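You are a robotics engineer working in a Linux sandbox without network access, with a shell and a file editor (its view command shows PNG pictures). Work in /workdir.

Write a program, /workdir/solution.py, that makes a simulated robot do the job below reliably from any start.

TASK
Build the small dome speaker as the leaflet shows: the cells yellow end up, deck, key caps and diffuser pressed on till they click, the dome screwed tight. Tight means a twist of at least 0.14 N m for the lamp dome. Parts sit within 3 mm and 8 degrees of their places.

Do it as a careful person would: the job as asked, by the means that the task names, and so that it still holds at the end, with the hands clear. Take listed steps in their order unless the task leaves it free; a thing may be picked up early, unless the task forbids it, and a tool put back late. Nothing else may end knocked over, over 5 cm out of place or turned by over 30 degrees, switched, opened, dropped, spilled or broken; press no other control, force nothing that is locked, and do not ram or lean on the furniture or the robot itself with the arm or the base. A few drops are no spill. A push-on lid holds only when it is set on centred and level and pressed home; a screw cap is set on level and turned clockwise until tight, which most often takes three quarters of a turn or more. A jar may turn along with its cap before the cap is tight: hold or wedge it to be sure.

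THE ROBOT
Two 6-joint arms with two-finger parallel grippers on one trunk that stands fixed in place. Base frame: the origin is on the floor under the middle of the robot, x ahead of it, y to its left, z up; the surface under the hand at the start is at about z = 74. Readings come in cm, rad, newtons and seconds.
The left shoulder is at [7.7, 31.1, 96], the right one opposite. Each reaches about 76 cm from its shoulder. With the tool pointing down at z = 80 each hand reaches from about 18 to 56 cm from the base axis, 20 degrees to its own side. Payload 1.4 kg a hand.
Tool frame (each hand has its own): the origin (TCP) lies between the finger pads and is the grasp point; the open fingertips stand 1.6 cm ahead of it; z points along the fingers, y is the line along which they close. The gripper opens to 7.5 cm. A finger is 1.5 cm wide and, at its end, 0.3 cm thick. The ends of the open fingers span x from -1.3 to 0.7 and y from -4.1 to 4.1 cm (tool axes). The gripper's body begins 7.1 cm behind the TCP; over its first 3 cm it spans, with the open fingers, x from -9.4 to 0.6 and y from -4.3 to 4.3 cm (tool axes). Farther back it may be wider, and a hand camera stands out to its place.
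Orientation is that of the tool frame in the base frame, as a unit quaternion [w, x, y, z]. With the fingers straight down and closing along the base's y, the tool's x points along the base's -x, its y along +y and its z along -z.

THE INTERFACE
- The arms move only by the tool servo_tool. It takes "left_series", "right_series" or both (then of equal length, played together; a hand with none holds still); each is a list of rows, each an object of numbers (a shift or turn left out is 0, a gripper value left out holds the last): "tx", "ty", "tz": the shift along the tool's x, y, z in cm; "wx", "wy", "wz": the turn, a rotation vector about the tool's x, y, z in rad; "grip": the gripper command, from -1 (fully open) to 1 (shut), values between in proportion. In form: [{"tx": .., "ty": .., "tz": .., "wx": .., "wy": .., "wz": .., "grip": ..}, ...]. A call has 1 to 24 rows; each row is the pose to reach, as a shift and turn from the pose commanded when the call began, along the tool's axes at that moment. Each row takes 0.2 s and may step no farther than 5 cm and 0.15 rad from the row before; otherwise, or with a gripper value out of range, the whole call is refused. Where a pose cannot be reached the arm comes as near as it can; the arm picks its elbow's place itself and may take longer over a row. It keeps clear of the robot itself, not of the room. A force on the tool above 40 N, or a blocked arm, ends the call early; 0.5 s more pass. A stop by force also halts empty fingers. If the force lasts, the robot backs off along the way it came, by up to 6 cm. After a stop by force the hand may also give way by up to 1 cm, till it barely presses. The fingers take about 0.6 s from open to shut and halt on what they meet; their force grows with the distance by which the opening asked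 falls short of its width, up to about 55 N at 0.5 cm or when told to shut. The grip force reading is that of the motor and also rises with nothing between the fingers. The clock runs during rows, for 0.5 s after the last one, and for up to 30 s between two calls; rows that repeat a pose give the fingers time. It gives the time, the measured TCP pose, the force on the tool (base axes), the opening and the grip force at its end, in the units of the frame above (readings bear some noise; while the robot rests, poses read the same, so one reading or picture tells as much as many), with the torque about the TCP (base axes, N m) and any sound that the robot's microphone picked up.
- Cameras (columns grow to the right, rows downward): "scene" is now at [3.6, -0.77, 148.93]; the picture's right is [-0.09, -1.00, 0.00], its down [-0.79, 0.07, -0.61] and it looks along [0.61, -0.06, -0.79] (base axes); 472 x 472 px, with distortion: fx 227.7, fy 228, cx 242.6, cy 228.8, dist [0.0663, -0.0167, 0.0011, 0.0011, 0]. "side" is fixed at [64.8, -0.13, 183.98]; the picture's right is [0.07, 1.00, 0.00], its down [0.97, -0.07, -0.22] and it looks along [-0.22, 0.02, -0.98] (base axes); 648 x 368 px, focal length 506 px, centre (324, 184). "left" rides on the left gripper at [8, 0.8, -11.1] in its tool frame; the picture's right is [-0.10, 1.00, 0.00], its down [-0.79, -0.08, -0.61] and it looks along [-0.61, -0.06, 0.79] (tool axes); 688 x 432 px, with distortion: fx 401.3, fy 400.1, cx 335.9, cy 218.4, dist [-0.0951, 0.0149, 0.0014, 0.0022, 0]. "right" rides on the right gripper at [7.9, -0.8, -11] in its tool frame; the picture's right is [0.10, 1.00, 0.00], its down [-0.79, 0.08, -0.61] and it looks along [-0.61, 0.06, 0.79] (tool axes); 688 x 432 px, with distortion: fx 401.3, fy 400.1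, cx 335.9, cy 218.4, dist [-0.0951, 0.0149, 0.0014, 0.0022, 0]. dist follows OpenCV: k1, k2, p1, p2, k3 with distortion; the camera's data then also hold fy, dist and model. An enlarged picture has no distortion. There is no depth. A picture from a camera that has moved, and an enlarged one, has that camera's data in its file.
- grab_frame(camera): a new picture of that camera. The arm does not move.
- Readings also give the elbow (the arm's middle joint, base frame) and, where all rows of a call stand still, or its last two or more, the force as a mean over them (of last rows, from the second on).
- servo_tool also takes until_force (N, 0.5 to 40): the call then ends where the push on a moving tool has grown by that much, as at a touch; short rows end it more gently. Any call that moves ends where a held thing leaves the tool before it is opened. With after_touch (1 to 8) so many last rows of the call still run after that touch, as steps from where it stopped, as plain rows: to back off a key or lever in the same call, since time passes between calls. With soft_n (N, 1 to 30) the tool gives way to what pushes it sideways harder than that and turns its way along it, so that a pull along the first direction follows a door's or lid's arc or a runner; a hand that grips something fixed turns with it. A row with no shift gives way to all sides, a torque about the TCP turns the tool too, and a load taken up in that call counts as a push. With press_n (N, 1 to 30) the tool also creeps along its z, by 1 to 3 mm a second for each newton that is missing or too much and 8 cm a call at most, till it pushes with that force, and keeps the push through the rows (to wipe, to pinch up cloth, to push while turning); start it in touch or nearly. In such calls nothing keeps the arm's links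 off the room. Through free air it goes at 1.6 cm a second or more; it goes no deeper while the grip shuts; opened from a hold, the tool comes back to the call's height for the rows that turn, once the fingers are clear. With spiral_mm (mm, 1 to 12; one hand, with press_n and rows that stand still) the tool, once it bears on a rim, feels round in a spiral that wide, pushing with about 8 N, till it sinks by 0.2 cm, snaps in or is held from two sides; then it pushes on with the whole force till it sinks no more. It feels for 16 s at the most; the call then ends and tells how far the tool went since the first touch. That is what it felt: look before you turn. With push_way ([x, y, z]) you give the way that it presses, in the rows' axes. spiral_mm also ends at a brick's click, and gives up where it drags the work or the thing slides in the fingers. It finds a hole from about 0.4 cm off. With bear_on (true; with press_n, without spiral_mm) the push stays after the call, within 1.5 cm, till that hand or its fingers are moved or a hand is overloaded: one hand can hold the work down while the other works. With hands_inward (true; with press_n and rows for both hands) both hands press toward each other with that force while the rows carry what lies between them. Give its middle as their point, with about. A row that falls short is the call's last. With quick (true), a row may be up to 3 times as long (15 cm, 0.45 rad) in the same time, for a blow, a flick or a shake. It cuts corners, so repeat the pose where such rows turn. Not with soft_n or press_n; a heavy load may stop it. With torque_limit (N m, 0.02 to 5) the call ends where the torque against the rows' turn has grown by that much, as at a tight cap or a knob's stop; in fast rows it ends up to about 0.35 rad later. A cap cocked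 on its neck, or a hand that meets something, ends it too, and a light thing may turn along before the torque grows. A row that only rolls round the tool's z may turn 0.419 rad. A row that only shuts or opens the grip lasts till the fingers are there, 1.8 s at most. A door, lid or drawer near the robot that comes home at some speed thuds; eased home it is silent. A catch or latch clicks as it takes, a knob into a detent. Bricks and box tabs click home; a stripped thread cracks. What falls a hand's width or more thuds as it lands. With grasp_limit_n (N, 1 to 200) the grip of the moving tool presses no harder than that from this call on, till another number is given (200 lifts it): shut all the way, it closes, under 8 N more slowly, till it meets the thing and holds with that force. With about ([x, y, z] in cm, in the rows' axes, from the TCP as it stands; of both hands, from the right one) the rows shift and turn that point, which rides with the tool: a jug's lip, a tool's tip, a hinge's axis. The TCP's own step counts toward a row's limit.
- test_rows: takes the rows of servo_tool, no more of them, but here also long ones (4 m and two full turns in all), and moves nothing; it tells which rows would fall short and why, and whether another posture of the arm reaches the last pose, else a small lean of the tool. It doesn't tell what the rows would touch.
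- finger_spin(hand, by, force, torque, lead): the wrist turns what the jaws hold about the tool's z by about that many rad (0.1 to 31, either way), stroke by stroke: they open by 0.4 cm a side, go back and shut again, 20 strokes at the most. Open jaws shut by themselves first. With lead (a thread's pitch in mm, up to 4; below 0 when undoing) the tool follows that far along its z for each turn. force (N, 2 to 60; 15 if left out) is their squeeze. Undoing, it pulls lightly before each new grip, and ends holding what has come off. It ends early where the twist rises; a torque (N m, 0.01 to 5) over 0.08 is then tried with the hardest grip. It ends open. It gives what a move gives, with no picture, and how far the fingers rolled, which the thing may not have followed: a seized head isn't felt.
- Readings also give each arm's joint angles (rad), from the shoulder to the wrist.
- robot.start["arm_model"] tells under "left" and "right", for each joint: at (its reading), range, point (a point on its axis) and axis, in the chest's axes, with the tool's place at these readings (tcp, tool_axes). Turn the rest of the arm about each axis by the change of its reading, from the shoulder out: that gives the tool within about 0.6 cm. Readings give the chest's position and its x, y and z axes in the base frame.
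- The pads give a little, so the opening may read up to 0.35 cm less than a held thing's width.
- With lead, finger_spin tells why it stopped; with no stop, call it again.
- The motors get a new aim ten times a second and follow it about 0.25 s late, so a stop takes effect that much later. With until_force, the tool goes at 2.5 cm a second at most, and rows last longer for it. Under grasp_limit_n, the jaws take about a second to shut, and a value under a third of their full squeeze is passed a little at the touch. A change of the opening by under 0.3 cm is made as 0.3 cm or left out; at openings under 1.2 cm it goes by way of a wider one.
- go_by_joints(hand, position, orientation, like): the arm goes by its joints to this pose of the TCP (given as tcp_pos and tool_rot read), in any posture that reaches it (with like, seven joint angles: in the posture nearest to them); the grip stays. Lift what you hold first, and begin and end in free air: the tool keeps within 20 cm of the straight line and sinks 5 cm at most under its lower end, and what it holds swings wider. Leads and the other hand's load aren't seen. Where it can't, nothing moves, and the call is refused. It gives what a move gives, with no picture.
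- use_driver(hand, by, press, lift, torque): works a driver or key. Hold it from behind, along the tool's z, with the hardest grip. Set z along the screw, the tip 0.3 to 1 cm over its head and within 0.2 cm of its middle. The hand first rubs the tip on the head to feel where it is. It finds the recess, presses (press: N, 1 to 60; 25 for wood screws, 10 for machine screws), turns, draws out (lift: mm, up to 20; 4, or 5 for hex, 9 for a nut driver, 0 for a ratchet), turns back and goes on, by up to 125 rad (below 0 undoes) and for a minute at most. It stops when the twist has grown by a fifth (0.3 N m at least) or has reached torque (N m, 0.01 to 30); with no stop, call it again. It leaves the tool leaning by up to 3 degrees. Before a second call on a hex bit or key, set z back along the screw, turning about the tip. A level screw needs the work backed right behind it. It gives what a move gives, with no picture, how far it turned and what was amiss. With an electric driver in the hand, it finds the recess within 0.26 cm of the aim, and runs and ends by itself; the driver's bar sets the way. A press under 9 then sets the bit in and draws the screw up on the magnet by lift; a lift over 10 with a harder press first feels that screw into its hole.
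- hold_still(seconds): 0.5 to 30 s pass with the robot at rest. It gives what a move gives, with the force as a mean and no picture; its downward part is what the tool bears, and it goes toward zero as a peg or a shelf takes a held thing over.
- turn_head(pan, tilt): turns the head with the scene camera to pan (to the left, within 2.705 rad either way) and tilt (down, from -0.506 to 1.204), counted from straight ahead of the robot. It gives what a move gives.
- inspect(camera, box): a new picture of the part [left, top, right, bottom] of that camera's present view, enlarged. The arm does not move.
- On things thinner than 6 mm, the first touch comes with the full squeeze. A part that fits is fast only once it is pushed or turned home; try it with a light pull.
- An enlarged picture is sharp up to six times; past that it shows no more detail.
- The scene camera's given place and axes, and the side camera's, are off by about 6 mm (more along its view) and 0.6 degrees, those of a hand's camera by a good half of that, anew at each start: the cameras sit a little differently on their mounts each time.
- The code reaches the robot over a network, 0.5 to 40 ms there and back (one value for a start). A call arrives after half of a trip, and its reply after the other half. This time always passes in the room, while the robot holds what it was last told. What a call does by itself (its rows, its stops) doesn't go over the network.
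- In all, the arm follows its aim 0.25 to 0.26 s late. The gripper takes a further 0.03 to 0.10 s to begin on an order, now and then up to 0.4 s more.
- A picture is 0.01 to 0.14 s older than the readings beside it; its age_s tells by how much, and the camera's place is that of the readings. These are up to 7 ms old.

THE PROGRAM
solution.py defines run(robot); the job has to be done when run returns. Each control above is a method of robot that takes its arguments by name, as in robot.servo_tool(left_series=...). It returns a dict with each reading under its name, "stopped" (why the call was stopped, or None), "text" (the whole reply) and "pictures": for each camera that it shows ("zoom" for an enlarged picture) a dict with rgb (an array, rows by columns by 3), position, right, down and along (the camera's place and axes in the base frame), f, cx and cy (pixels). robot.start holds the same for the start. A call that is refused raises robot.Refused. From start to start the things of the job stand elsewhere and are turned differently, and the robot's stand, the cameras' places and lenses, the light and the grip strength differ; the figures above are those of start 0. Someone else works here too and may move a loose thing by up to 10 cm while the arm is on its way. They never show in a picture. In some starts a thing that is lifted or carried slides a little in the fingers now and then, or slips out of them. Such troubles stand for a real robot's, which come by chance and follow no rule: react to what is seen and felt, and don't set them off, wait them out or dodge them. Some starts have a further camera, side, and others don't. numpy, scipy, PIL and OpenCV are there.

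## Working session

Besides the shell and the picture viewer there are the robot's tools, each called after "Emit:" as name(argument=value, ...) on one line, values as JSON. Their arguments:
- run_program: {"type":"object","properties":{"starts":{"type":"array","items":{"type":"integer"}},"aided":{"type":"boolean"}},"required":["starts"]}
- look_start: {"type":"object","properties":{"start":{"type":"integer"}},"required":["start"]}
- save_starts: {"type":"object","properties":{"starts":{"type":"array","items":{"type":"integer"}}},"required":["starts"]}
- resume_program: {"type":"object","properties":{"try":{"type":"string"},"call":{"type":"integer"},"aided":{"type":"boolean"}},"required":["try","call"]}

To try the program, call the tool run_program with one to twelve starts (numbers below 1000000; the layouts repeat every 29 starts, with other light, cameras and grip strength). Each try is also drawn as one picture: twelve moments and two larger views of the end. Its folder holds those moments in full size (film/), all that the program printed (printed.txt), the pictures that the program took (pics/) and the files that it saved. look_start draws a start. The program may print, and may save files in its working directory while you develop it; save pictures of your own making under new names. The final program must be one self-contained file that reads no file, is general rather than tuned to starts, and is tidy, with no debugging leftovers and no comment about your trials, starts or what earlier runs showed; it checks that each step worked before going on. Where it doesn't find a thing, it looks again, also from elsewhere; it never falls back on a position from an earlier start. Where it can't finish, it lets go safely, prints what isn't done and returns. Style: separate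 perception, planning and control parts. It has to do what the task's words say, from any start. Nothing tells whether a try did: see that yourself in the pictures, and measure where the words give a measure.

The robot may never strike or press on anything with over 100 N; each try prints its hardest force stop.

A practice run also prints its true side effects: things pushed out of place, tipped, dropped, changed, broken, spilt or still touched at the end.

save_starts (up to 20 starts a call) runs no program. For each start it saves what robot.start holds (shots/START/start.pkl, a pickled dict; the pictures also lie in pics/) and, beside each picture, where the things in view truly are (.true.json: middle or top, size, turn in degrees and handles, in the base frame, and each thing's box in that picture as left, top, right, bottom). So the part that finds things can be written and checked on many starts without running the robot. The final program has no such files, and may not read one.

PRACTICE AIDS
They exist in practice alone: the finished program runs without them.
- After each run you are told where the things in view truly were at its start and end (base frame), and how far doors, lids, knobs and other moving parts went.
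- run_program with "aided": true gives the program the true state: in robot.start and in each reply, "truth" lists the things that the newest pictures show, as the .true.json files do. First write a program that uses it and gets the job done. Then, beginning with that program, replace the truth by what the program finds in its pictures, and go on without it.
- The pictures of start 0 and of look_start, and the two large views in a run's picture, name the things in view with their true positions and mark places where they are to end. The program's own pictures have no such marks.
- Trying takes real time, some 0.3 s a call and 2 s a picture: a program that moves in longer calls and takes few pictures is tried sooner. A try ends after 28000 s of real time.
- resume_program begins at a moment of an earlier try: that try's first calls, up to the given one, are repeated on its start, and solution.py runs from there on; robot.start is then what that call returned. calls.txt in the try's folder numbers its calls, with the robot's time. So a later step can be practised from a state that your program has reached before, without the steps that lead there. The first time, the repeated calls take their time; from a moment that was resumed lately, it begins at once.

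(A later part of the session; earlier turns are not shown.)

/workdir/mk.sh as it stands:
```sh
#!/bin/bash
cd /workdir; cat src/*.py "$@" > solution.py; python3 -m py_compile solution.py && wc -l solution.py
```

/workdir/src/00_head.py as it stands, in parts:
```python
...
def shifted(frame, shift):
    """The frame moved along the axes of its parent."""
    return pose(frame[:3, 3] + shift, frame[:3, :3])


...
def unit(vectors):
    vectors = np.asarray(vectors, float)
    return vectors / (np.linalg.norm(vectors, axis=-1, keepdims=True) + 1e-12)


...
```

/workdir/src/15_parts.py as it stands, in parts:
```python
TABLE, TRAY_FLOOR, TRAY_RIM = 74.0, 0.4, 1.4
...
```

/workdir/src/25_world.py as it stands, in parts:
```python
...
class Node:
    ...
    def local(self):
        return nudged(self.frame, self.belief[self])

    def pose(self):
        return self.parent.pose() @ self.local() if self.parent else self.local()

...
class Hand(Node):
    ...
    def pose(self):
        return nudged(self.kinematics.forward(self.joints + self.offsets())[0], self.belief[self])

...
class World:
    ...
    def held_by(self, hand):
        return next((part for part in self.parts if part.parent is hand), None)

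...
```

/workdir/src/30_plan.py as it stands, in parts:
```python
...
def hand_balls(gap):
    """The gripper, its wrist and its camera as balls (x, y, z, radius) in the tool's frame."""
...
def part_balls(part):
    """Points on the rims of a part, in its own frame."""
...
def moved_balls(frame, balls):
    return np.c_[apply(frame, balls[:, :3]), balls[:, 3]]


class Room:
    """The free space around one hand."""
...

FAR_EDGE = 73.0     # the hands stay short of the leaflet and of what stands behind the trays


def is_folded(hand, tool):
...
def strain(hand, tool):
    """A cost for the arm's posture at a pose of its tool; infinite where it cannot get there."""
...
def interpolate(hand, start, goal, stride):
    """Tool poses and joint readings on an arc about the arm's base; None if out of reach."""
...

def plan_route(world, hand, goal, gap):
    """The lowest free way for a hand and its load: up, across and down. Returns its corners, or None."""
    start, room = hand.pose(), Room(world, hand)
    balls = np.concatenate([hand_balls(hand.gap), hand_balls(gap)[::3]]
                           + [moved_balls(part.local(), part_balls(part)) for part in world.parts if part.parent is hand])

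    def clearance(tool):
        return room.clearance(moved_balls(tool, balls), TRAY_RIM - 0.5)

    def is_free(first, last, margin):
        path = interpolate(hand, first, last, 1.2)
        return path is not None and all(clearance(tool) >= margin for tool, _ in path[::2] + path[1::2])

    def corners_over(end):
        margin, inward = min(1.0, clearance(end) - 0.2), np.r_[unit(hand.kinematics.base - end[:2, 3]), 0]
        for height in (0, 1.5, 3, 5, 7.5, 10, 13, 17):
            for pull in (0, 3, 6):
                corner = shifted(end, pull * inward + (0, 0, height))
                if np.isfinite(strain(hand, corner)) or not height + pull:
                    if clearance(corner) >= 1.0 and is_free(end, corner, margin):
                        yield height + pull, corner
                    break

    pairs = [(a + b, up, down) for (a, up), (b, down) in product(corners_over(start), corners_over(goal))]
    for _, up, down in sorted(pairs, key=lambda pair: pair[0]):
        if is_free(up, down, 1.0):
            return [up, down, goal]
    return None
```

```bash
cd /workdir; cat src/50_build.py; cat dev/tail.py
```

```text
# ======================================================================
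# The assembly
# ======================================================================

PARKING = {"left": pose((25, 45, 98), hand_rotation(0.6, 0)), "right": pose((24, -48, 98), hand_rotation(-0.7, 0))}
SEARCH_ORDER = ("board", "foot", "grille", "driver", "deck", "dome", "cell", "spacer", "red key cap",
                "yellow key cap", "diffuser")
GRIP_FORCE = 200
FINGERTIP = np.array([0, 0, FINGER_TIP])
TIGHT, TIGHT_ENOUGH = 0.30, 0.22      # N m as read: 0.14 and room for the friction of the thread and the wrist
ATTEMPTS, STROKES = 8, 9


class Assembly:
    def __init__(self, robot):
        self.world = World(robot)
        self.arms = {side: Arm(self.world, side) for side in PARKING}
        self.foot = self.world.foot

    def other(self, arm):
        return next(each for each in self.arms.values() if each is not arm)

    def arm_for(self, part):
        """The nearer arm, unless the part has been beyond it."""
        return min(self.arms.values(), key=lambda arm: np.hypot(*(part.middle()[:2] - arm.hand.kinematics.base))
                   + 30 * part.beyond.count(arm.hand))

    def guides(self):
        """The parts of the speaker that show where the next part has to go, the topmost first."""
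        done = {each.name: each for each in self.world.parts if each.done}
        names = (("deck", "grille") if "deck" in done else ("grille", "driver", "foot") if "grille" in done
                 else ("driver", "board", "foot"))
        return [done[name] for name in names if name in done]

    # ---- finding things

    def park(self):
        for side, arm in self.arms.items():
            arm.travel(PARKING[side])

    def survey(self):
        """Checks with the head camera where the speaker and the loose parts are."""
        world = self.world
        self.park()
        views = world.head_views()
        loose = [part for part in world.parts if not part.done and not isinstance(part.parent, Hand)]
        parts = self.guides()[:1] + sorted(loose, key=lambda part: SEARCH_ORDER.index(part.name))
        for part in parts:
            if part.is_known() and not world.is_still_there(part, views):
                part.lose()
        for part in parts:
            if not part.is_known():
                world.find(part, views)

    def search(self, part):
        """Looks over the table for a part with the hands' cameras."""
        world = self.world
        for arm in self.arms.values():
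            side = np.sign(arm.hand.kinematics.base[1])
            for x, y in ((32, 8), (50, 10), (50, 30), (50, 48), (32, 32)) * (not world.held_by(arm.hand)):
                view = plan_view(world, arm.hand, np.array([x, side * y, TABLE]), 38, 0.0, 15 * DEG)
                if view is not None:
                    arm.travel(view, FULL_GAP)
                    if world.find(part, [world.overview(arm.hand)], least_promise=0.35):
                        return
            arm.travel(PARKING[arm.hand.side])
        raise Trouble(f"the {part.name} is nowhere to be seen")

    def examine(self, arm, part, turn=0.0, tilt=20 * DEG, gap=None):
        """Looks at a part from nearby."""
        world, hand = self.world, arm.hand
        distance = max(19.0, 4.4 * np.hypot(part.shape.radius, part.shape.height / 2))
        view = plan_view(world, hand, part.middle(), distance, turn, tilt)
        if view is None:
            part.beyond.append(hand)
            raise Trouble(f"the {part.name} cannot be seen from nearby")
        arm.travel(view, gap)
        if not hand.has_seen_fingers:
            world.look_at_fingers(hand)
        if not world.look(hand, part, match_any_heading):
            part.false_leads.append(part.middle())
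            part.lose()
            raise Trouble(f"the {part.name} is not where it was")

    def calibrate(self, arm):
        """Looks at the foot from several sides, which shows how far the joints lie from their readings."""
        for turn, tilt in ((0, 35), (35, 20), (-35, 20)):
            self.examine(arm, self.foot, turn * DEG, tilt * DEG)

    def watch(self, arm):
        """Sets a hand where its camera has the speaker in view, out of the other hand's way."""
        side = 1 if arm.hand.side == "right" else -1
        middle = apply(self.foot.pose(), (0, 0, 8))
        for heading, distance in product((65, 75, 55, 85), (40, 36, 44)):
            tool = view_pose(middle, hand_rotation(side * heading * DEG, 40 * DEG), distance, 20 * DEG)
            if strain(arm.hand, tool) < 3:
                if np.linalg.norm(difference(arm.hand.pose(), tool)[:3]) > 3:
                    arm.travel(tool, FULL_GAP)
                return

    # ---- taking and setting down

    def grasp(self, arm, part, grip):
        """Brings the open jaws down around a part, looking on the way, and shuts them."""
        world, hand, expected = self.world, arm.hand, part.middle()
        top = part.shape.height - part.design.grip_height
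        arm.travel(shifted(part.pose() @ grip, (0, 0, top + 1.3)), opening(part.design, TAKE_SPARE))
        for height in (top + 0.1, 0):
            if not world.look(hand, part) or np.linalg.norm(part.middle() - expected) > 1.2:
                raise Trouble(f"the {part.name} is not under the hand")
            arm.steer(part.pose() @ grip, FINGERTIP)
            if arm.lower(part.pose() @ grip, FINGERTIP, height) > height + 0.2:
                raise Trouble(f"the fingers came down on the {part.name}")
        arm.clamp(GRIP_FORCE)
        if not self.grips(hand, part):
            raise Trouble(f"the jaws missed the {part.name}")

    def take(self, arm, part, grip):
        self.grasp(arm, part, grip)
        self.world.hold(part, arm.hand, grip)
        arm.rise(2.0)
        self.check_hold(arm.hand, part)
        self.world.look(arm.hand, part)

    @staticmethod
    def grips(hand, part):
        return max(part.design.width - 0.45, 0.15) < hand.gap < part.design.width + 0.35

    def check_hold(self, hand, part):
        if not self.grips(hand, part):
            part.lose()
            raise Trouble(f"the {part.name} slipped out of the fingers")

    def let_go(self, arm, part):
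        arm.ease()
        arm.set_gap(opening(part.design, LEAVE_SPARE))

    def set_down(self, arm, part, place):
        """Sets the part in a hand down on the table."""
        world, hand = self.world, arm.hand
        arm.travel(shifted(place @ inverse(part.local()), (0, 0, 2.2)))
        self.check_hold(hand, part)
        part.doubt(0.1, 0.02, 0.1, 0.01, 0.04, 0.01)
        world.look(hand, part)
        arm.lower(place @ inverse(part.local()), part.local()[:3, 3], -1.0)
        rest = upright(*part.pose()[:2, 3], place[2, 3], yaw_of(part.pose()))
        self.let_go(arm, part)
        world.rest(part, rest, 0.3, 0.05)
        arm.rise(min(part.shape.height - part.design.grip_height, 3) + 1.5)
        world.look(hand, part)

    def move(self, arm, part, goals):
        """Takes a part to one of some goals on the table."""
        transfer = plan_transfer(self.world, arm.hand, part, goals)
        if transfer is None:
            part.beyond.append(arm.hand)
            raise Trouble(f"the {part.name} is out of reach")
        self.take(arm, part, transfer.grip)
        self.set_down(arm, part, transfer.goal)

    def bring_foot(self, foot):
        """Sets the foot down where both hands can work on it."""
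        arm = self.arm_for(foot)
        self.calibrate(arm)
        self.move(arm, foot, sites(self.world))
        self.watch(arm)
        self.calibrate(self.other(arm))

    # ---- fitting

    def align(self, arm, part):
        """Looks at a part and the speaker with both hands' cameras; tells whether the part was seen."""
        world, guides = self.world, self.guides()
        hands = arm.hand, self.other(arm).hand
        views = [world.picture_of(hand, [part, guides[0]]) for hand in hands]

        def sightings(parts, wide):
            return [world.sight(hand.camera, view, each, wide=wide) for each in parts for hand, view in zip(hands, views)]

        if sum(sightings(guides, False)) <= 0 and sum(sightings(guides, True)) <= 0:
            self.foot.lose()
            raise Trouble("the speaker is not where it was")
        world.sight_fingers(hands[1].camera, views[1], hands[0])
        return max(sightings([part], True)) > 0

    def insert(self, arm, part, planned):
        """Brings the part in a hand down on its seat, with the tool about as planned."""
        world, hand, design = self.world, arm.hand, part.design

        def goal():
            seat = world.seat(part)
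            if not design.keyed:
                seat = seat @ upright(0, 0, 0, yaw_of(inverse(seat) @ planned @ part.local()))
            return seat @ inverse(part.local())

        headroom, expected = world.headroom(part), world.seat(part)
        final = [design.entry + 0.5, design.entry - 0.35]
        stages = [headroom + 0.5, *final] if headroom > design.entry + 1 else final
        arm.travel(shifted(goal(), (0, 0, headroom + 1.8)))
        self.check_hold(hand, part)
        for _ in range(4):
            part.doubt(0.1, 0.02, 0.1, 0.01, 0.04, 0.01)
            for height in stages:
                self.align(arm, part)
                if np.linalg.norm((world.seat(part) - expected)[:3, 3]) > 2:
                    raise Trouble("the speaker has been moved")
                arm.steer(goal(), part.local()[:3, 3])
                left = arm.lower(goal(), part.local()[:3, 3], height)
                self.check_hold(hand, part)
                if left > height + 0.15:
                    break
            else:
                left = arm.lower(goal(), part.local()[:3, 3], -0.6, gain=0.3)
                if left < design.proud + 0.2:
                    return
            arm.ease()
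            arm.rise(max(design.entry - left, 0) + 1.0)
            stages = [left + 0.5, *final] if left > final[0] else final
            self.foot.doubt(0.1, 0.1, 0, 0, 0, 0.02)
        raise Trouble(f"the {part.name} does not go on")

    def fit(self, part):
        world, design = self.world, part.design
        arm = self.arm_for(part)
        self.watch(self.other(arm))
        self.examine(arm, part, gap=opening(design, TAKE_SPARE))
        transfer = plan_transfer(world, arm.hand, part, seats(world, part))
        if transfer is None:
            self.move(arm, part, free_spots(world, arm.hand, part))
            part.beyond.append(arm.hand)
            raise Trouble(f"the {part.name} has to be gripped anew")
        self.take(arm, part, transfer.grip)
        arm.heard = ""
        self.insert(arm, part, transfer.goal @ transfer.grip)
        if design.clicks and not arm.press(part.local()[:3, 3], range(4, 31, 3), lambda: "snap" in arm.heard):
            raise Trouble(f"the {part.name} does not click")
        place = part.pose()
        self.let_go(arm, part)
        world.settle(part, place)
        arm.rise(design.entry + 2.5)
        seen = self.align(arm, part)
        if not design.clicks and not (seen and part.is_seated(design.proud)):
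            raise Trouble(f"the {part.name} does not sit in its place")

    def tighten(self, dome):
        """Screws the dome down stroke by stroke. Pushing on it keeps the speaker from turning along."""
        world = self.world
        arm, deck = self.arm_for(dome), self.guides()[0]
        self.watch(self.other(arm))
        push, most_push = 20, 26
        for _ in range(STROKES):
            grip, sweep = plan_stroke(world, arm.hand, dome)
            if sweep < 20 * DEG:
                dome.beyond.append(arm.hand)
                raise Trouble("the dome is out of reach")
            self.grasp(arm, dome, grip)
            heading = yaw_of(deck.pose())
            twist = arm.twist(dome.middle(), sweep, push, TIGHT)
            arm.set_gap(FULL_GAP)
            arm.rise(dome.shape.height - dome.design.grip_height + 1.5)
            self.foot.doubt(0.3, 0.3, 0, 0, 0, 0.1)
            dome.doubt(0, 0, 0.2, 0, 0, 0)
            world.look(self.other(arm).hand, deck, match_any_heading)
            if not self.align(arm, dome):
                raise Trouble("the dome is not on the deck")
            turned_along = abs(wrap(yaw_of(deck.pose()) - heading)) > 20 * DEG
            if dome.is_seated() and twist >= (TIGHT_ENOUGH if turned_along and push == most_push else TIGHT):
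                return
            if turned_along:
                push = most_push
        raise Trouble("the dome does not get tight")

    # ---- the whole job

    def free_hands(self):
        """Sets down what the hands hold and opens them."""
        for arm in self.arms.values():
            part = self.world.held_by(arm.hand)
            if part and self.grips(arm.hand, part):
                place = plan_spot(self.world, arm.hand, part)
                if place is None:
                    raise Trouble(f"there is no room for the {part.name}")
                self.set_down(arm, part, place)
            elif part:
                part.lose()
            if arm.hand.gripping:
                arm.set_gap(min(arm.hand.gap + 1.0, FULL_GAP))

    def recover(self, part):
        """Finds the speaker and a part anew and empties the hands."""
        for arm in self.arms.values():
            arm.ease()
        if self.foot.done and not self.foot.is_known():
            self.survey()
            if not self.foot.is_known():
                self.search(self.guides()[0])
            keyed = next(guide for guide in self.guides() if guide.design.keyed)
            arm = self.arm_for(keyed)
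            self.examine(self.other(arm) if self.world.held_by(arm.hand) else arm, keyed)
        self.free_hands()
        self.survey()
        if not part.is_known():
            self.search(part)

    def attempt(self, step, part):
        """Tries a step till it works, looking anew after each failure. Returns the last trouble, or None."""
        last = None
        for _ in range(ATTEMPTS):
            try:
                if last or not part.is_known():
                    self.recover(part)
                step(part)
                part.done = True
                return None
            except (Trouble, np.linalg.LinAlgError, cv2.error) as trouble:
                last = trouble
        return last

    def withdraw(self):
        """Leaves the hands empty and clear of everything."""
        for action in (self.free_hands, self.free_hands, self.park):
            try:
                action()
            except Trouble as trouble:
                print(f"While withdrawing, {trouble}.")

    def build(self):
        foot, *parts = self.world.parts
        steps = [("set the foot in reach", self.bring_foot, foot)]
        steps += [(f"fit the {part.name}", self.fit, part) for part in parts]
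        steps += [("screw the dome tight", self.tighten, parts[-1])]
        while steps and not (trouble := self.attempt(*steps[0][1:])):
            steps.pop(0)
        self.withdraw()
        if steps:
            print(f"Stopped because {trouble}. Not done: {', '.join(name for name, _, _ in steps)}.")
        else:
            print("The speaker is built.")


def run(robot):
    Assembly(robot).build()


# ---------------- development hooks ----------------
import pickle, time, traceback, os
np.set_printoptions(precision=2, suppress=True, linewidth=200)
NAMES={'speaker foot':'foot','battery cell':'cell','circuit board':'board','spacer sleeve':'spacer','speaker driver':'driver','grille sleeve':'grille','lamp deck':'deck','power key cap':'red key cap','light key cap':'yellow key cap','light diffuser':'diffuser','lamp dome':'dome'}
class DBG: calls=0; truth=[]; pics=0; t0=time.time(); clock=0; last=None; world=None; overlay={}; all=[]; verbose=True
def say(*a):
    with open('log.txt','a') as f: print('[%d %.0fs]'%(DBG.calls,DBG.clock),*a,file=f)
def _ti(s,*a):
    Exception.__init__(s,*a); say('TROUBLE',*a); print(DBG.calls,*a)
Trouble.__init__=_ti
_SU=Belief.surprise
def _su(s,*a):
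    r=_SU(s,*a)
    for m in DBG.all[::-1]+[DBG.last]:
        if m.frame is a[2]: m.surprise=r; break
    return r
Belief.surprise=_su
class Spy:
    def __init__(s,robot): s._r=robot; s.start=robot.start; s.Refused=robot.Refused
    def __getattr__(s,n):
        f=getattr(s._r,n)
        def g(**k):
            r=f(**k); DBG.calls+=1; DBG.clock=r.get('clock',DBG.clock)
            if n in('inspect','grab_frame'): DBG.truth=r.get('truth',[]); DBG.pics+=1
            else:
                extra=[l for l in r['text'].split('\n') if l.strip() and not l.startswith(('clock','left_','right_','chest','head pan','left joints','right joints','stops so far'))]
                if extra: say('TEXT',n,' | '.join(extra)[:300])
            return r
        return g
def _truth_of(part):
    ts=[t for t in DBG.truth if NAMES.get(t['name'])==part.name]
    if not ts: return None
    return min(ts,key=lambda t:np.linalg.norm(np.array(t['centre'])-part.middle()))
_M=Match.__init__
def _mi(s,*a,**k): _M(s,*a,**k); s.guess=a[2]; DBG.last=s; DBG.all.append(s)
Match.__init__=_mi
def _draw(view,m,ok):
    key=id(view)
    if key not in DBG.overlay:
        DBG.overlay={key:(view,DBG.calls,(255*(view.rgb/255.)**0.6).astype(np.uint8))}|dict(list(DBG.overlay.items())[:2])
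    _,n,im=DBG.overlay[key]
    o=Outline(view,m.shape,m.frame,m.others)
    if o.count:
        for p in o.place(m.frame)[0]: cv2.circle(im,tuple(np.round(p*16).astype(int)),12,(0,255,0) if ok else (255,0,0),-1,cv2.LINE_AA,4)
    cv2.imwrite('ov_%04d_%d.jpg'%(n,view.serial),im[::-1,::-1,::-1],[1,88])
_V=View.__init__
def _vi(s,p): _V(s,p); s.serial=DBG.pics
View.__init__=_vi
_S=World.sight
def _side(camera): return camera.parent.side[0] if camera.parent else 'h'
def _sight(s,camera,view,part,*a,**k):
    guess=s.belief.predict(camera,part)[0]; DBG.all=[]; r=_S(s,camera,view,part,*a,**k); ok=r>0
    ms=[m for m in DBG.all if hasattr(m,'surprise')] or DBG.all; m=ms[-1]
    if r==0: return r
    t=_truth_of(part); d=difference(guess,m.frame)
    say('  sight p%d'%view.serial,_side(camera),part.name,('OK2' if len(DBG.all)==2 or len(ms)==2 else 'OK') if ok else 'NO','sc %.2f n %.0f col %.2f sur %s'%(m.score,m.samples,m.colour_score(),'/'.join('%.0f'%getattr(x,'surprise',-1) for x in ms)),'d',d[:3],(d[3:]/DEG).round(1),
        *(('err',part.middle()-t['centre'],'yaw %.1f'%(wrap(yaw_of(part.pose())-t['yaw']*DEG)/DEG) if part.design.keyed else '','lean %.1f/%s'%(lean_of(part.pose())/DEG,t['tilt'])) if t else ()))
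    _draw(view,m,ok); return r
World.sight=_sight
_F=World.sight_fingers
def _sf(s,camera,view,owner):
    ok=_F(s,camera,view,owner); m=DBG.last; d=difference(m.guess,m.frame)
    if m.samples: say('  fingers p%d'%view.serial,_side(camera),owner.side[0],'OK' if ok else 'NO','sc %.2f n %.0f sur %.0f'%(m.score,m.samples,getattr(m,'surprise',-1)),'d',d[:3],(d[3:]/DEG).round(1)); _draw(view,m,ok)
    return ok
World.sight_fingers=_sf
def _wrap(cls,name,show):
    f=getattr(cls,name)
    def g(s,*a,**k):
        r=f(s,*a,**k); show(s,r,*a,**k); return r
    setattr(cls,name,g)
def _ht(tool): return '%s h%.0f t%.0f'%(tool[:3,3],np.degrees(np.arctan2(-tool[0,1],tool[1,1])),np.degrees(np.arcsin(-tool[2,0])))
_wrap(World,'find',lambda s,r,part,*a,**k: say('find',part.name,r,part.middle(),'%.0f'%(yaw_of(part.pose())/DEG)))
_wrap(Arm,'travel',lambda s,r,goal,*a,**k: say('travel',s.hand.side[0],_ht(goal),'miss',(s.hand.pose()-goal)[:3,3],'gap',s.hand.gap))
_wrap(Arm,'lower',lambda s,r,goal,point,height,*a,**k: say('lower',s.hand.side[0],'to %.2f left %.2f'%(height,r),'miss',apply(s.hand.pose(),point)-apply(goal,point),difference(goal,s.hand.pose())[3:]/DEG,'F',s.hand.force))
_wrap(World,'look_at_fingers',lambda s,r,h: say('mount',h.side,h.has_seen_fingers,'%.2f'%DBG.last.score,s.belief[h.camera][:3]))
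_wrap(Arm,'clamp',lambda s,r,*a,**k: say('clamp gap',s.hand.gap))
_wrap(Arm,'twist',lambda s,r,axis,sweep,push,*a: say('twist %.2f sweep %.0f push'%(r,sweep/DEG),push))
def _step(name):
    f=getattr(Assembly,name)
    def g(s,part):
        say('STEP',name,part.name); f(s,part)
        say('DONE',part.name,difference(pose(part.design.seat),part.local()),[(t['name'],t['centre'],t['yaw']) for t in DBG.truth if NAMES.get(t['name']) in (part.name,'foot','deck')])
    setattr(Assembly,name,g)
for n in ('bring_foot','fit','tighten'): _step(n)
_P=Arm.play
def _play(s,commands,*a,**k):
    r=_P(s,commands,*a,**k)
    with open('steps.txt','a') as f: print(DBG.calls,s.hand.side[0],len(commands),'read',s.hand.reading[:3,3],'lag',(s.hand.reading-s.command)[:3,3],difference(s.command,s.hand.reading)[3:]/DEG,'F',s.hand.force,'T',s.hand.torque,'gap',s.hand.gap,file=f)
    return r
Arm.play=_play
_run=run
def run(robot):
    try: _run(Spy(robot))
    except Exception: say('EXC',traceback.format_exc()); print('EXC',traceback.format_exc()[-300:])
    say('end; pictures',DBG.pics,'cpu %.0f'%time.process_time(),'real %.0f'%(time.time()-DBG.t0))
```

```bash
cd /workdir; cat dev/faults.py dev/f1.py dev/tk2.py dev/plan2.py dev/done.py
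```

```text
# ---------------- fault injection for practice ----------------
KEYS={115.06: 0, 105.12: 1, 105.64: 2, 111.72: 3, 98.09: 4, 118.68: 5, 71.48: 6, 81.43: 7, 76.71: 8, 115.29: 9, 108.58: 10, 71.95: 11, 79.74: 12, 70.75: 13, 104.64: 14, 76.1: 15, 71.1: 16, 78.11: 17, 69.61: 18, 110.13: 19}

FAULTS={}
def _key(robot):
    k=float(sum(robot.start['right_tcp_pos'])); return KEYS[min(KEYS,key=lambda x:abs(x-k))]
def _pop(kind,name):
    for f in DBG.faults:
        if f[0]==kind and f[1]==name: DBG.faults.remove(f); say('FAULT',f); print(DBG.calls,'FAULT',f); return f[2:]
def _shift(part,dx,dy,yaw):
    part.frame=shifted(turned_about(part.frame,part.frame[:3,3],yaw*DEG),(dx,dy,0))
_T=Assembly.take
def _take(s,arm,part,grip):
    _T(s,arm,part,grip)
    f=_pop('speaker',part.name)
    if f: _shift(s.foot,*f)
    f=_pop('slide',part.name)
    if f:
        piv=pose((0,0,1.0)); part.frame=pose((f[0],0,f[1]))@piv@pose((0,0,0),rot((0,f[2]*DEG,0)))@inverse(piv)@part.frame
    f=_pop('drop',part.name)
    if f:
        if f[0]: arm.travel(shifted(arm.hand.pose(),f))
        arm.set_gap(arm.hand.gap+1.2); arm.clamp(200)
Assembly.take=_take
_G=Assembly.grasp
def _grasp(s,arm,part,grip):
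    if part.done and getattr(DBG,'strokes',0)==1:
        f=_pop('speaker','stroke')
        if f: _shift(s.foot,*f)
    DBG.strokes=getattr(DBG,'strokes',0)+part.done
    f=_pop('loose',part.name)
    if f: _shift(part,*f)
    _G(s,arm,part,grip)
Assembly.grasp=_grasp
_SI=sites
def sites(world):
    f=_pop('site','')
    if f: DBG.site=f
    if not hasattr(DBG,'site'): return _SI(world)
    x,y,yaw=DBG.site
    return [(world.table.pose()@upright(x,y,0,(turn+yaw)*DEG),(turn/40)**2) for turn in range(-170,181,10)]
_run2=run
def run(robot):
    DBG.faults=list(FAULTS.get(_key(robot),[])); _run2(robot)
FAULTS.update({
 0:[('speaker','cell',-5,6,20),('speaker','deck',4,-7,-15),('speaker','stroke',-3,5,10)],
 1:[('speaker','board',-6,-5,-25),('speaker','red key cap',-2,8,20),('loose','dome',-3,2,0)],
 2:[('speaker','spacer',2,9,10),('speaker','diffuser',-4,-6,25),('loose','grille',2,2,0)],
 3:[('speaker','driver',-7,2,-20),('speaker','dome',2,-3,15),('loose','cell',2,-2,0)],
 4:[('speaker','grille',-3,-8,25),('speaker','yellow key cap',2,2,-10),('loose','foot',3,-2,20)],
 6:[('speaker','cell',2,2,-10),('speaker','grille',2,-2,10),('speaker','dome',-6,6,-20),('speaker','spacer',-1,1,10)],
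 7:[('slide','cell',0.3,0.3,8),('slide','board',0.2,-0.2,-8),('slide','spacer',-0.2,0.2,10),('slide','driver',0.3,0.2,8),('slide','grille',0.3,-0.4,6),('slide','deck',0.3,0.1,-7),('slide','red key cap',0.2,0.1,10),('slide','diffuser',0.3,-0.3,10),('slide','dome',-0.3,0.4,-10),('slide','foot',0.2,0.4,5)],
 8:[('site','',25,7,-40)],
 10:[('site','',35,-8,-130)],
 11:[('drop','board',0),('drop','spacer',0),('drop','deck',0),('drop','red key cap',0),('drop','dome',0)],
 12:[('drop','foot',0),('drop','cell',0),('drop','driver',0),('drop','grille',0),('drop','diffuser',0)],
 13:[('drop','board',-12,0,6),('drop','driver',-14,-2,8),('drop','deck',-15,6,8),('drop','dome',-12,8,8)],
})
import glob,pickle,os,sys,json,time
import numpy as np
np.set_printoptions(precision=2, suppress=True, linewidth=170)
for n in sorted(glob.glob('/workdir/src/*.py')): exec(compile(open(n).read(),n,'exec'),globals())
NAMES={'speaker foot':'foot','battery cell':'cell','circuit board':'board','spacer sleeve':'spacer','speaker driver':'driver','grille sleeve':'grille','lamp deck':'deck','power key cap':'red key cap','light key cap':'yellow key cap','light diffuser':'diffuser','lamp dome':'dome'}
def tpose(t): return upright(t['centre'][0],t['centre'][1],t['foot_top_z'][0],t['yaw']*DEG)
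class Fake:
    def __init__(s,st): s.start=st
def fake_world(s):
    st=pickle.load(open(f'/workdir/shots/{s}/start.pkl','rb')); W=World(Fake(st)); T={}
    for f in glob.glob(f'/workdir/shots/{s}/pics/*.true.json'):
        for t in json.load(open(f))['things']: T[(t['name'],tuple(t['centre']))]=t
    for t in T.values():
        p=[p for p in W.parts if p.name==NAMES.get(t['name']) and not p.parent]
        if p: W.rest(p[0],tpose(t),0.1,0.01)
    return W
def put(h,tool):
    j=h.joints_for(tool); h.move_to(h.kinematics.forward(j)[0],j)
def ht(tool): return round(np.degrees(np.arctan2(-tool[0,1],tool[1,1]))),round(np.degrees(np.arcsin(-tool[2,0])))
from PIL import Image
def load_pic(path):
    d=json.load(open(path[:-4]+'.json')); d['rgb']=np.array(Image.open(path).convert('RGB')); return d
exec(open('/workdir/dev/tk2.py').read())
for s in map(int,sys.argv[1:]):
    t0=time.time()
    W=fake_world(s)
    for side,h in W.hands.items(): put(h,PARKING[side])
    def near(part): return min(W.hands.values(),key=lambda h:np.hypot(*(part.middle()[:2]-h.kinematics.base)))
    out=[]
    for part in W.parts:
        if not part.is_known(): out.append(part.name+':unseen'); continue
        h=near(part)
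        goals=sites(W) if part is W.foot else seats(W,part)
        tr=plan_transfer(W,h,part,goals)
        if tr is None:
            tr2=plan_transfer(W,h,part,free_spots(W,h,part))
            out.append(part.name+':NONE/%s'%(tr2 is not None)); goal=goals[0][0]
        else: goal=tr.goal; out.append('%s:%s%s'%(part.name[:4],h.side[0],ht(goal@tr.grip)))
        if part is W.foot: W.rest(part,goal,0.1,0.01)
        else: W.settle(part,goal)
        part.done=True
    d=W.parts[-1]
    print(s,' '.join(out),'stroke',round(plan_stroke(W,near(d),d)[1]/DEG),'%.0fs'%(time.time()-t0))
import re,sys,glob
import numpy as np
np.set_printoptions(precision=2,suppress=True,linewidth=200)
R={};L={}
for f in sorted(glob.glob(sys.argv[1])):
    step=None; last=None
    for l in open(f):
        m=re.search(r'STEP (\w+) (.*)',l)
        if m: step=m.group(1)+' '+m.group(2).strip()
        m=re.search(r'lower \w to -0.60 left (\S+)',l)
        if m: L.setdefault(step,[]).append(float(m.group(1)))
        m=re.search(r'DONE (.*?) \[(.*?)\]',l)
        if m: R.setdefault(step,[]).append(np.array(m.group(2).split(),float))
for k,v in R.items():
    v=np.array(v)
    if k.startswith('bring'): continue
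    l=np.array(L.get(k,[0]))
    print('%-20s n%2d xy max %.2f  z %.2f..%.2f lean max %.1f  left %.2f..%.2f n%d'%(k,len(v),np.hypot(v[:,0],v[:,1]).max(),v[:,2].min(),v[:,2].max(),np.degrees(np.hypot(v[:,3],v[:,4]).max()),l.min(),l.max(),len(l)))
```

```bash
cd /workdir; python3 - <<'E'
p='src/30_plan.py'; s=open(p).read()
old=s[s.index('def plan_route'):]
new='''def plan_route(world, hand, goal, gap):
    """The lowest free way for a hand and its load: up, across and down. Returns its corners, or None."""
    start, room = hand.pose(), Room(world, hand)
    load = world.held_by(hand)
    balls = np.concatenate([hand_balls(hand.gap), hand_balls(gap)[::3]]
                           + ([moved_balls(load.local(), part_balls(load))] if load else []))

    def clearance(tool, sag=0.0):
        return room.clearance(moved_balls(shifted(tool, (0, 0, -sag)), balls), TRAY_RIM - 0.5)

    def is_free(first, last, margin, sag=0.0):
        path = interpolate(hand, first, last, 1.2)
        return path is not None and all(clearance(tool, sag) >= margin for tool, _ in path[::2] + path[1::2])

    def corners_over(end, sag):
        margin, inward = min(1.0, clearance(end) - 0.2), np.r_[unit(hand.kinematics.base - end[:2, 3]), 0]
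        for height in (0, 1.5, 3, 5, 7.5, 10, 13, 17):
            for pull in (0, 3, 6):
                corner = shifted(end, pull * inward + (0, 0, height))
                if np.isfinite(strain(hand, corner)) or not height + pull:
                    if clearance(corner, sag) >= 1.0 and is_free(end, corner, margin):
                        yield height + pull, corner
                    break

    for sag in (SAG, SAG / 2):
        pairs = [(a + b, up, down) for (a, up), (b, down) in product(corners_over(start, sag), corners_over(goal, sag))]
        for _, up, down in sorted(pairs, key=lambda pair: pair[0]):
            if is_free(up, down, 1.0, sag):
                return [up, down, goal]
    return None
'''
s=s.replace(old,new)
s=s.replace('''FAR_EDGE = 73.0     # the hands stay short of the leaflet and of what stands behind the trays
''','''FAR_EDGE = 73.0     # the hands stay short of the leaflet and of what stands behind the trays
SAG = 1.2           # how far below its way a moving hand may hang
''')
open(p,'w').write(s)
E
./mk.sh dev/tail.py dev/faults.py dev/f1.py
```

```text
2191 solution.py
```

Emit:
run_program(starts=[0], aided=true)

```text
start 0: the program ran to its end; ended at 1151 s after 1175 calls; force stops 0; side effects: none; picture: runs/019_start0/film.png
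truly, at the start (base frame, cm): speaker foot middle [49.0, -6.7, 79.2], turned 94.0 degrees; battery cell middle [44.7, 22.7, 76.1], turned -90.0 degrees; battery cell middle [44.7, 17.2, 76.1], turned -90.0 degrees; circuit board middle [54.0, 23.2, 75.1], turned -65.0 degrees; spacer sleeve middle [44.7, 33.7, 75.2], turned -90.0 degrees; spacer sleeve middle [44.7, 28.2, 75.2], turned -90.0 degrees; speaker driver middle [54.0, 35.2, 75.4], turned -120.0 degrees; grille sleeve middle [50.4, -40.2, 78.9], turned -102.0 degrees; lamp deck middle [53.7, -26.1, 75.4], turned -67.0 degrees; power key cap middle [45.4, -19.7, 74.9], turned -102.0 degrees; light key cap middle [44.4, -24.1, 74.9], turned -102.0 degrees; light diffuser middle [40.7, -41.2, 76.3], turned -102.0 degrees; lamp dome middle [43.8, -31.8, 77.6], turned -102.0 degrees; right speaker tray middle [48.9, -31.7, 74.7], turned -102.0 degrees; left speaker tray middle [50.5, 27.7, 74.7], turned -90.0 degrees
truly, at the end (base frame, cm): speaker foot middle [32.6, 0.5, 79.2], turned -91.0 degrees; battery cell middle [30.6, 1.9, 77.5], turned 128.0 degrees; battery cell middle [30.5, -0.8, 77.5], turned -123.0 degrees; circuit board middle [32.5, 0.5, 80.2], turned -92.0 degrees; spacer sleeve middle [32.6, 3.8, 80.5], turned -142.0 degrees; spacer sleeve middle [32.4, -2.6, 80.5], turned -143.0 degrees; speaker driver middle [32.5, 0.5, 82.3], turned -91.0 degrees; grille sleeve middle [32.5, 0.6, 79.5], turned -40.0 degrees; lamp deck middle [32.5, 0.6, 84.5], turned -92.0 degrees; power key cap middle [29.3, 2.6, 85.1], turned 15.0 degrees; light key cap middle [29.2, -1.2, 85.1], turned -86.0 degrees; light diffuser middle [32.5, 0.6, 86.4], turned -65.0 degrees; lamp dome middle [32.5, 0.6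, 87.7], turned -45.0 degrees; right speaker tray middle [48.9, -31.8, 74.7], turned -102.0 degrees; left speaker tray middle [50.5, 27.7, 74.7], turned -90.0 degrees
102 FAULT ('speaker', 'cell', -5, 6, 20)
109 the speaker is not where it was
585 FAULT ('speaker', 'deck', 4, -7, -15)
591 the speaker is not where it was
970 FAULT ('speaker', 'stroke', -3, 5, 10)
978 the dome is not under the hand
997 the dome is out of reach
The speaker is built.
```

```bash
cd /workdir; ls runs | tail -3; grep -n "" runs/019_start0/log.txt | sed -n '/FAULT.*stroke/,$p' | cut -c1-230 | head -70
```

```text
018_start7
018_start8
019_start0
605:[970 926s] FAULT ('speaker', 'stroke', -3, 5, 10)
606:[977 941s] travel l [28.83  4.99 94.22] h74 t-1 miss [-0.13 -0.01  0.22] gap 6.87
607:[978 941s]   sight p201 l dome NO sc 0.12 n 79 col 0.63 sur -1/-1 d [-3.91 -2.99  0.01] [-0.2 -0.2 -9.5] err [-3.75  4.48  0.04]  lean 1.1/0
608:[978 941s] TROUBLE the dome is not under the hand
609:[983 948s] travel l [25. 45. 98.] h34 t-0 miss [ 0.03  0.1  -0.21] gap 6.87
610:[986 954s] travel r [ 24. -48.  98.] h-40 t-0 miss [ 0.3   0.14 -0.  ] gap 7.49
611:[993 954s]   sight p207 h deck NO sc 0.21 n 182 col 0.39 sur -1/-1 d [5.4  2.13 0.02] [-0.3 -0.2  2.7] err [-3.8   4.45  0.01] yaw 9.1 lean 0.9/0
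612:[993 954s] find deck True [ 60.82 -16.06  84.77] -113
613:[993 954s] STEP tighten dome
614:[997 963s] travel l [51.72  3.37 98.95] h-65 t40 miss [-0.23  0.52  0.13] gap 7.48
615:[997 963s] TROUBLE the dome is out of reach
616:[1002 971s] travel l [25. 45. 98.] h34 t-0 miss [ 0.17 -0.19 -0.25] gap 7.48
617:[1004 972s] travel r [ 24. -48.  98.] h-40 t-0 miss [ 0.23 -0.12  0.05] gap 7.49
618:[1011 972s]   sight p211 h deck NO sc 0.23 n 101 col 0.37 sur -1/-1 d [ 0.22 -0.88 -0.05] [-0.   0.2 -6.2] err [ 28.22 -16.66   0.27] yaw -23.3 lean 0.0/0
619:[1011 972s] find deck False [ 60.82 -16.06  11.  ] -113
620:[1013 979s] travel l [22.62 15.94 95.79] h-40 t15 miss [ 0.09  0.02 -0.07] gap 7.48
621:[1014 979s] find dome True [32.   -0.13 87.91] 36
622:[1014 979s] STEP tighten dome
623:[1018 986s] travel r [ 22.93 -19.56  98.46] h65 t40 miss [ 0.05 -0.28 -0.06] gap 7.49
624:[1024 994s] travel l [31.96 -0.22 93.98] h61 t-0 miss [ 0.05 -0.03  0.19] gap 6.87
625:[1025 994s]   sight p217 l dome OK sc 0.50 n 107 col 0.76 sur 1 d [-0.04  0.23  0.09] [0.4 0.  0.1] err [-0.74 -0.57 -0.11]  lean 0.1/0
626:[1032 1000s] lower l to 4.44 left 4.43 miss [-0.02 -0.04  4.43] [0.04 0.13 0.01] F [ 0.7 -0.5  0.3]
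627:[1033 1000s]   sight p218 l dome OK sc 0.46 n 140 col 0.74 sur 7 d [ 0.06 -0.   -0.15] [0.7 1.3 5. ] err [-0.7  -0.57 -0.13]  lean 0.4/0
628:[1041 1007s] lower l to 0.00 left -0.14 miss [-0.05  0.01 -0.14] [-0.2  -0.04  0.17] F [ 0.  -0.3  0.1]
629:[1042 1009s] clamp gap 5.49
630:[1068 1034s] twist 0.06 sweep 225 push 20
631:[1071 1037s]   sight p219 r deck OK sc 0.50 n 163 col 0.41 sur 15 d [-0.03 -0.18  0.16] [   1.4   -1.5 -128.8] err [-0.81 -0.26 -0.03] yaw -148.4 lean 0.6/0
632:[1073 1037s]   sight p220 l deck OK sc 0.65 n 90 col 0.57 sur 6 d [-0.23  0.19  0.04] [0.6 0.  0.2] err [-0.86 -0.5   0.05] yaw -148.3 lean 0.6/0
633:[1073 1037s]   sight p221 r deck OK sc 0.63 n 82 col 0.31 sur 3 d [ 0.03 -0.04 -0.05] [ 0.3 -0.4  0.3] err [-0.85 -0.5   0.05] yaw -148.3 lean 0.7/0
634:[1073 1037s]   sight p220 l grille OK sc 0.48 n 57 col 0.25 sur 10 d [ 0.08 -0.15 -0.03] [ 0.1 -0.8  0.1] err [-0.8  -0.52 -0.03]  lean 0.8/0
635:[1073 1037s]   sight p221 r grille OK sc 0.79 n 44 col 0.61 sur 3 d [ 0.   -0.09 -0.02] [-0.2  0.1  0. ] err [-0.8  -0.52 -0.02]  lean 0.9/0
636:[1073 1037s]   fingers p221 r l OK sc 0.75 n 39 sur 3 d [-0.03  0.03  0.08] [ 0.2 -0.   0. ]
637:[1073 1037s]   sight p220 l dome OK sc 0.70 n 100 col 0.71 sur 2 d [ 0.03  0.02 -0.13] [-0.  -0.3 -0. ] err [-0.81 -0.49  0.14]  lean 0.6/0
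638:[1073 1037s]   sight p221 r dome OK sc 0.56 n 104 col 0.66 sur 2 d [-0.13  0.07 -0.11] [-0.1  0.7 -0. ] err [-0.82 -0.49  0.09]  lean 0.6/0
639:[1079 1051s] travel l [31.74 -0.08 94.06] h62 t-0 miss [-0.02 -0.09 -0.22] gap 6.87
640:[1080 1051s]   sight p222 l dome OK sc 0.48 n 143 col 0.75 sur 5 d [0.03 0.08 0.05] [-0.5 -0.2 -0.1] err [-0.77 -0.5   0.11]  lean 0.7/0
641:[1086 1056s] lower l to 4.44 left 4.45 miss [0.01 0.04 4.45] [ 0.08 -0.03 -0.15] F [-0.4 -0.9  1. ]
642:[1087 1056s]   sight p223 l dome OK sc 0.46 n 143 col 0.72 sur 9 d [-0.07  0.04 -0.  ] [-0.5 -0.1 -0. ] err [-0.76 -0.48  0.11]  lean 0.7/0
643:[1093 1061s] lower l to 0.00 left 0.06 miss [-0.03  0.07  0.06] [-0.12 -0.06  0.22] F [0.2 1.  1.6]
644:[1094 1063s] clamp gap 5.46
645:[1122 1090s] twist 0.04 sweep 225 push 26
646:[1125 1093s]   sight p224 r deck OK sc 0.43 n 150 col 0.28 sur 17 d [ 0.1  -0.07 -0.05] [   0.4   -0.3 -163.1] err [-0.69 -0.45  0.03] yaw 49.7 lean 0.4/0
647:[1127 1093s]   sight p225 l deck OK sc 0.75 n 88 col 0.66 sur 4 d [ 0.04 -0.16 -0.02] [-1.1 -0.1  0.6] err [-0.74 -0.57  0.08] yaw 49.7 lean 0.3/0
648:[1127 1093s]   sight p226 r deck OK sc 0.66 n 80 col 0.44 sur 6 d [-0.02  0.06 -0.05] [-0.9  0.2  0.7] err [-0.73 -0.57  0.08] yaw 49.8 lean 0.3/0
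649:[1127 1093s]   sight p225 l grille NO sc 0.46 n 38 col 0.23 sur -1 d [-0.01  0.19 -0.01] [0.9 0.4 0. ] err [-0.75 -0.59  0.04]  lean 0.0/0
650:[1127 1093s]   sight p226 r grille OK sc 0.78 n 53 col 0.63 sur 6 d [0.05 0.11 0.02] [ 0.7 -0.2  0. ] err [-0.77 -0.58  0.04]  lean 0.2/0
651:[1127 1093s]   fingers p226 r l OK sc 0.81 n 29 sur 1 d [0.02 0.01 0.01] [ 0. -0. -0.]
652:[1127 1093s]   sight p225 l dome OK sc 0.68 n 99 col 0.66 sur 2 d [-0.    0.01 -0.15] [0.3 0.5 0. ] err [-0.71 -0.55  0.08]  lean 0.4/0
653:[1127 1093s]   sight p226 r dome OK sc 0.55 n 88 col 0.62 sur 2 d [ 0.09 -0.09 -0.1 ] [ 0.1 -0.4  0. ] err [-0.71 -0.56  0.05]  lean 0.4/0
654:[1134 1108s] travel l [31.75 -0.04 93.92] h64 t-0 miss [ 0.04 -0.02 -0.02] gap 6.86
655:[1135 1108s]   sight p227 l dome OK sc 0.51 n 139 col 0.75 sur 2 d [-0.03  0.04  0.03] [ 0.6  0.  -0.1] err [-0.71 -0.56  0.05]  lean 0.5/0
656:[1140 1112s] lower l to 4.44 left 4.43 miss [-0.03  0.03  4.43] [0.   0.06 0.19] F [ 1.  -1.1  0.5]
657:[1141 1112s]   sight p228 l dome OK sc 0.48 n 139 col 0.76 sur 1 d [-0.    0.01  0.01] [ 0.5  0.  -0.3] err [-0.71 -0.57  0.05]  lean 0.5/0
658:[1147 1117s] lower l to 0.00 left 0.04 miss [-0.04 -0.02  0.04] [0.04 0.03 0.01] F [ 0.  -1.1  0.9]
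659:[1148 1119s] clamp gap 5.47
660:[1163 1134s] twist 0.30 sweep 225 push 26
661:[1166 1137s]   sight p229 r deck OK sc 0.53 n 142 col 0.69 sur 1 d [ 0.01  0.09 -0.05] [-0.5  0.1 15.2] err [-0.67 -0.51  0.04] yaw 66.0 lean 0.6/0
662:[1168 1137s]   sight p230 l deck OK sc 0.55 n 102 col 0.67 sur 1 d [-0.04 -0.01 -0.03] [-0.4  0.2  0.3] err [-0.68 -0.5   0.03] yaw 66.0 lean 0.6/0
663:[1168 1137s]   sight p231 r deck OK sc 0.70 n 80 col 0.67 sur 1 d [ 0.01 -0.   -0.  ] [-0.3  0.   0.6] err [-0.67 -0.5   0.03] yaw 66.1 lean 0.6/0
664:[1168 1137s]   sight p230 l grille OK sc 0.72 n 112 col 0.69 sur 5 d [0.06 0.08 0.06] [ 0. -0.  0.] err [-0.75 -0.56  0.01]  lean 0.6/0
665:[1168 1137s]   sight p231 r grille OK sc 0.67 n 58 col 0.69 sur 5 d [0.08 0.04 0.02] [ 0.3 -0.4  0. ] err [-0.76 -0.55  0.01]  lean 0.7/0
666:[1168 1137s]   fingers p231 r l OK sc 0.80 n 22 sur 0 d [-0.01 -0.01 -0.01] [ 0.  0. -0.]
667:[1168 1137s]   sight p230 l dome OK sc 0.45 n 95 col 0.81 sur 1 d [-0.   -0.03 -0.01] [ 0.3 -0.1  0. ] err [-0.63 -0.49  0.16]  lean 0.9/0
668:[1168 1137s]   sight p231 r dome OK sc 0.50 n 86 col 0.67 sur 4 d [ 0.01 -0.03 -0.12] [-0.6 -0.2 -0. ] err [-0.62 -0.49  0.06]  lean 1.0/0
669:[1168 1137s] DONE dome [-0.    0.03  0.01 -0.    0.01  2.62] [('speaker foot', [32.6, 0.5, 79.2], -91.0), ('lamp deck', [32.5, 0.6, 84.5], -92.0), ('lamp dome', [32.5, 0.6, 87.7], -45.0)]
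670:[1172 1145s] travel l [25. 45. 98.] h34 t-0 miss [-0.19 -0.13 -0.12] gap 7.46
671:[1175 1151s] travel r [ 24. -48.  98.] h-40 t-0 miss [ 0.3   0.32 -0.04] gap 7.49
672:[1175 1151s] end; pictures 231 cpu 129 real 2009
```

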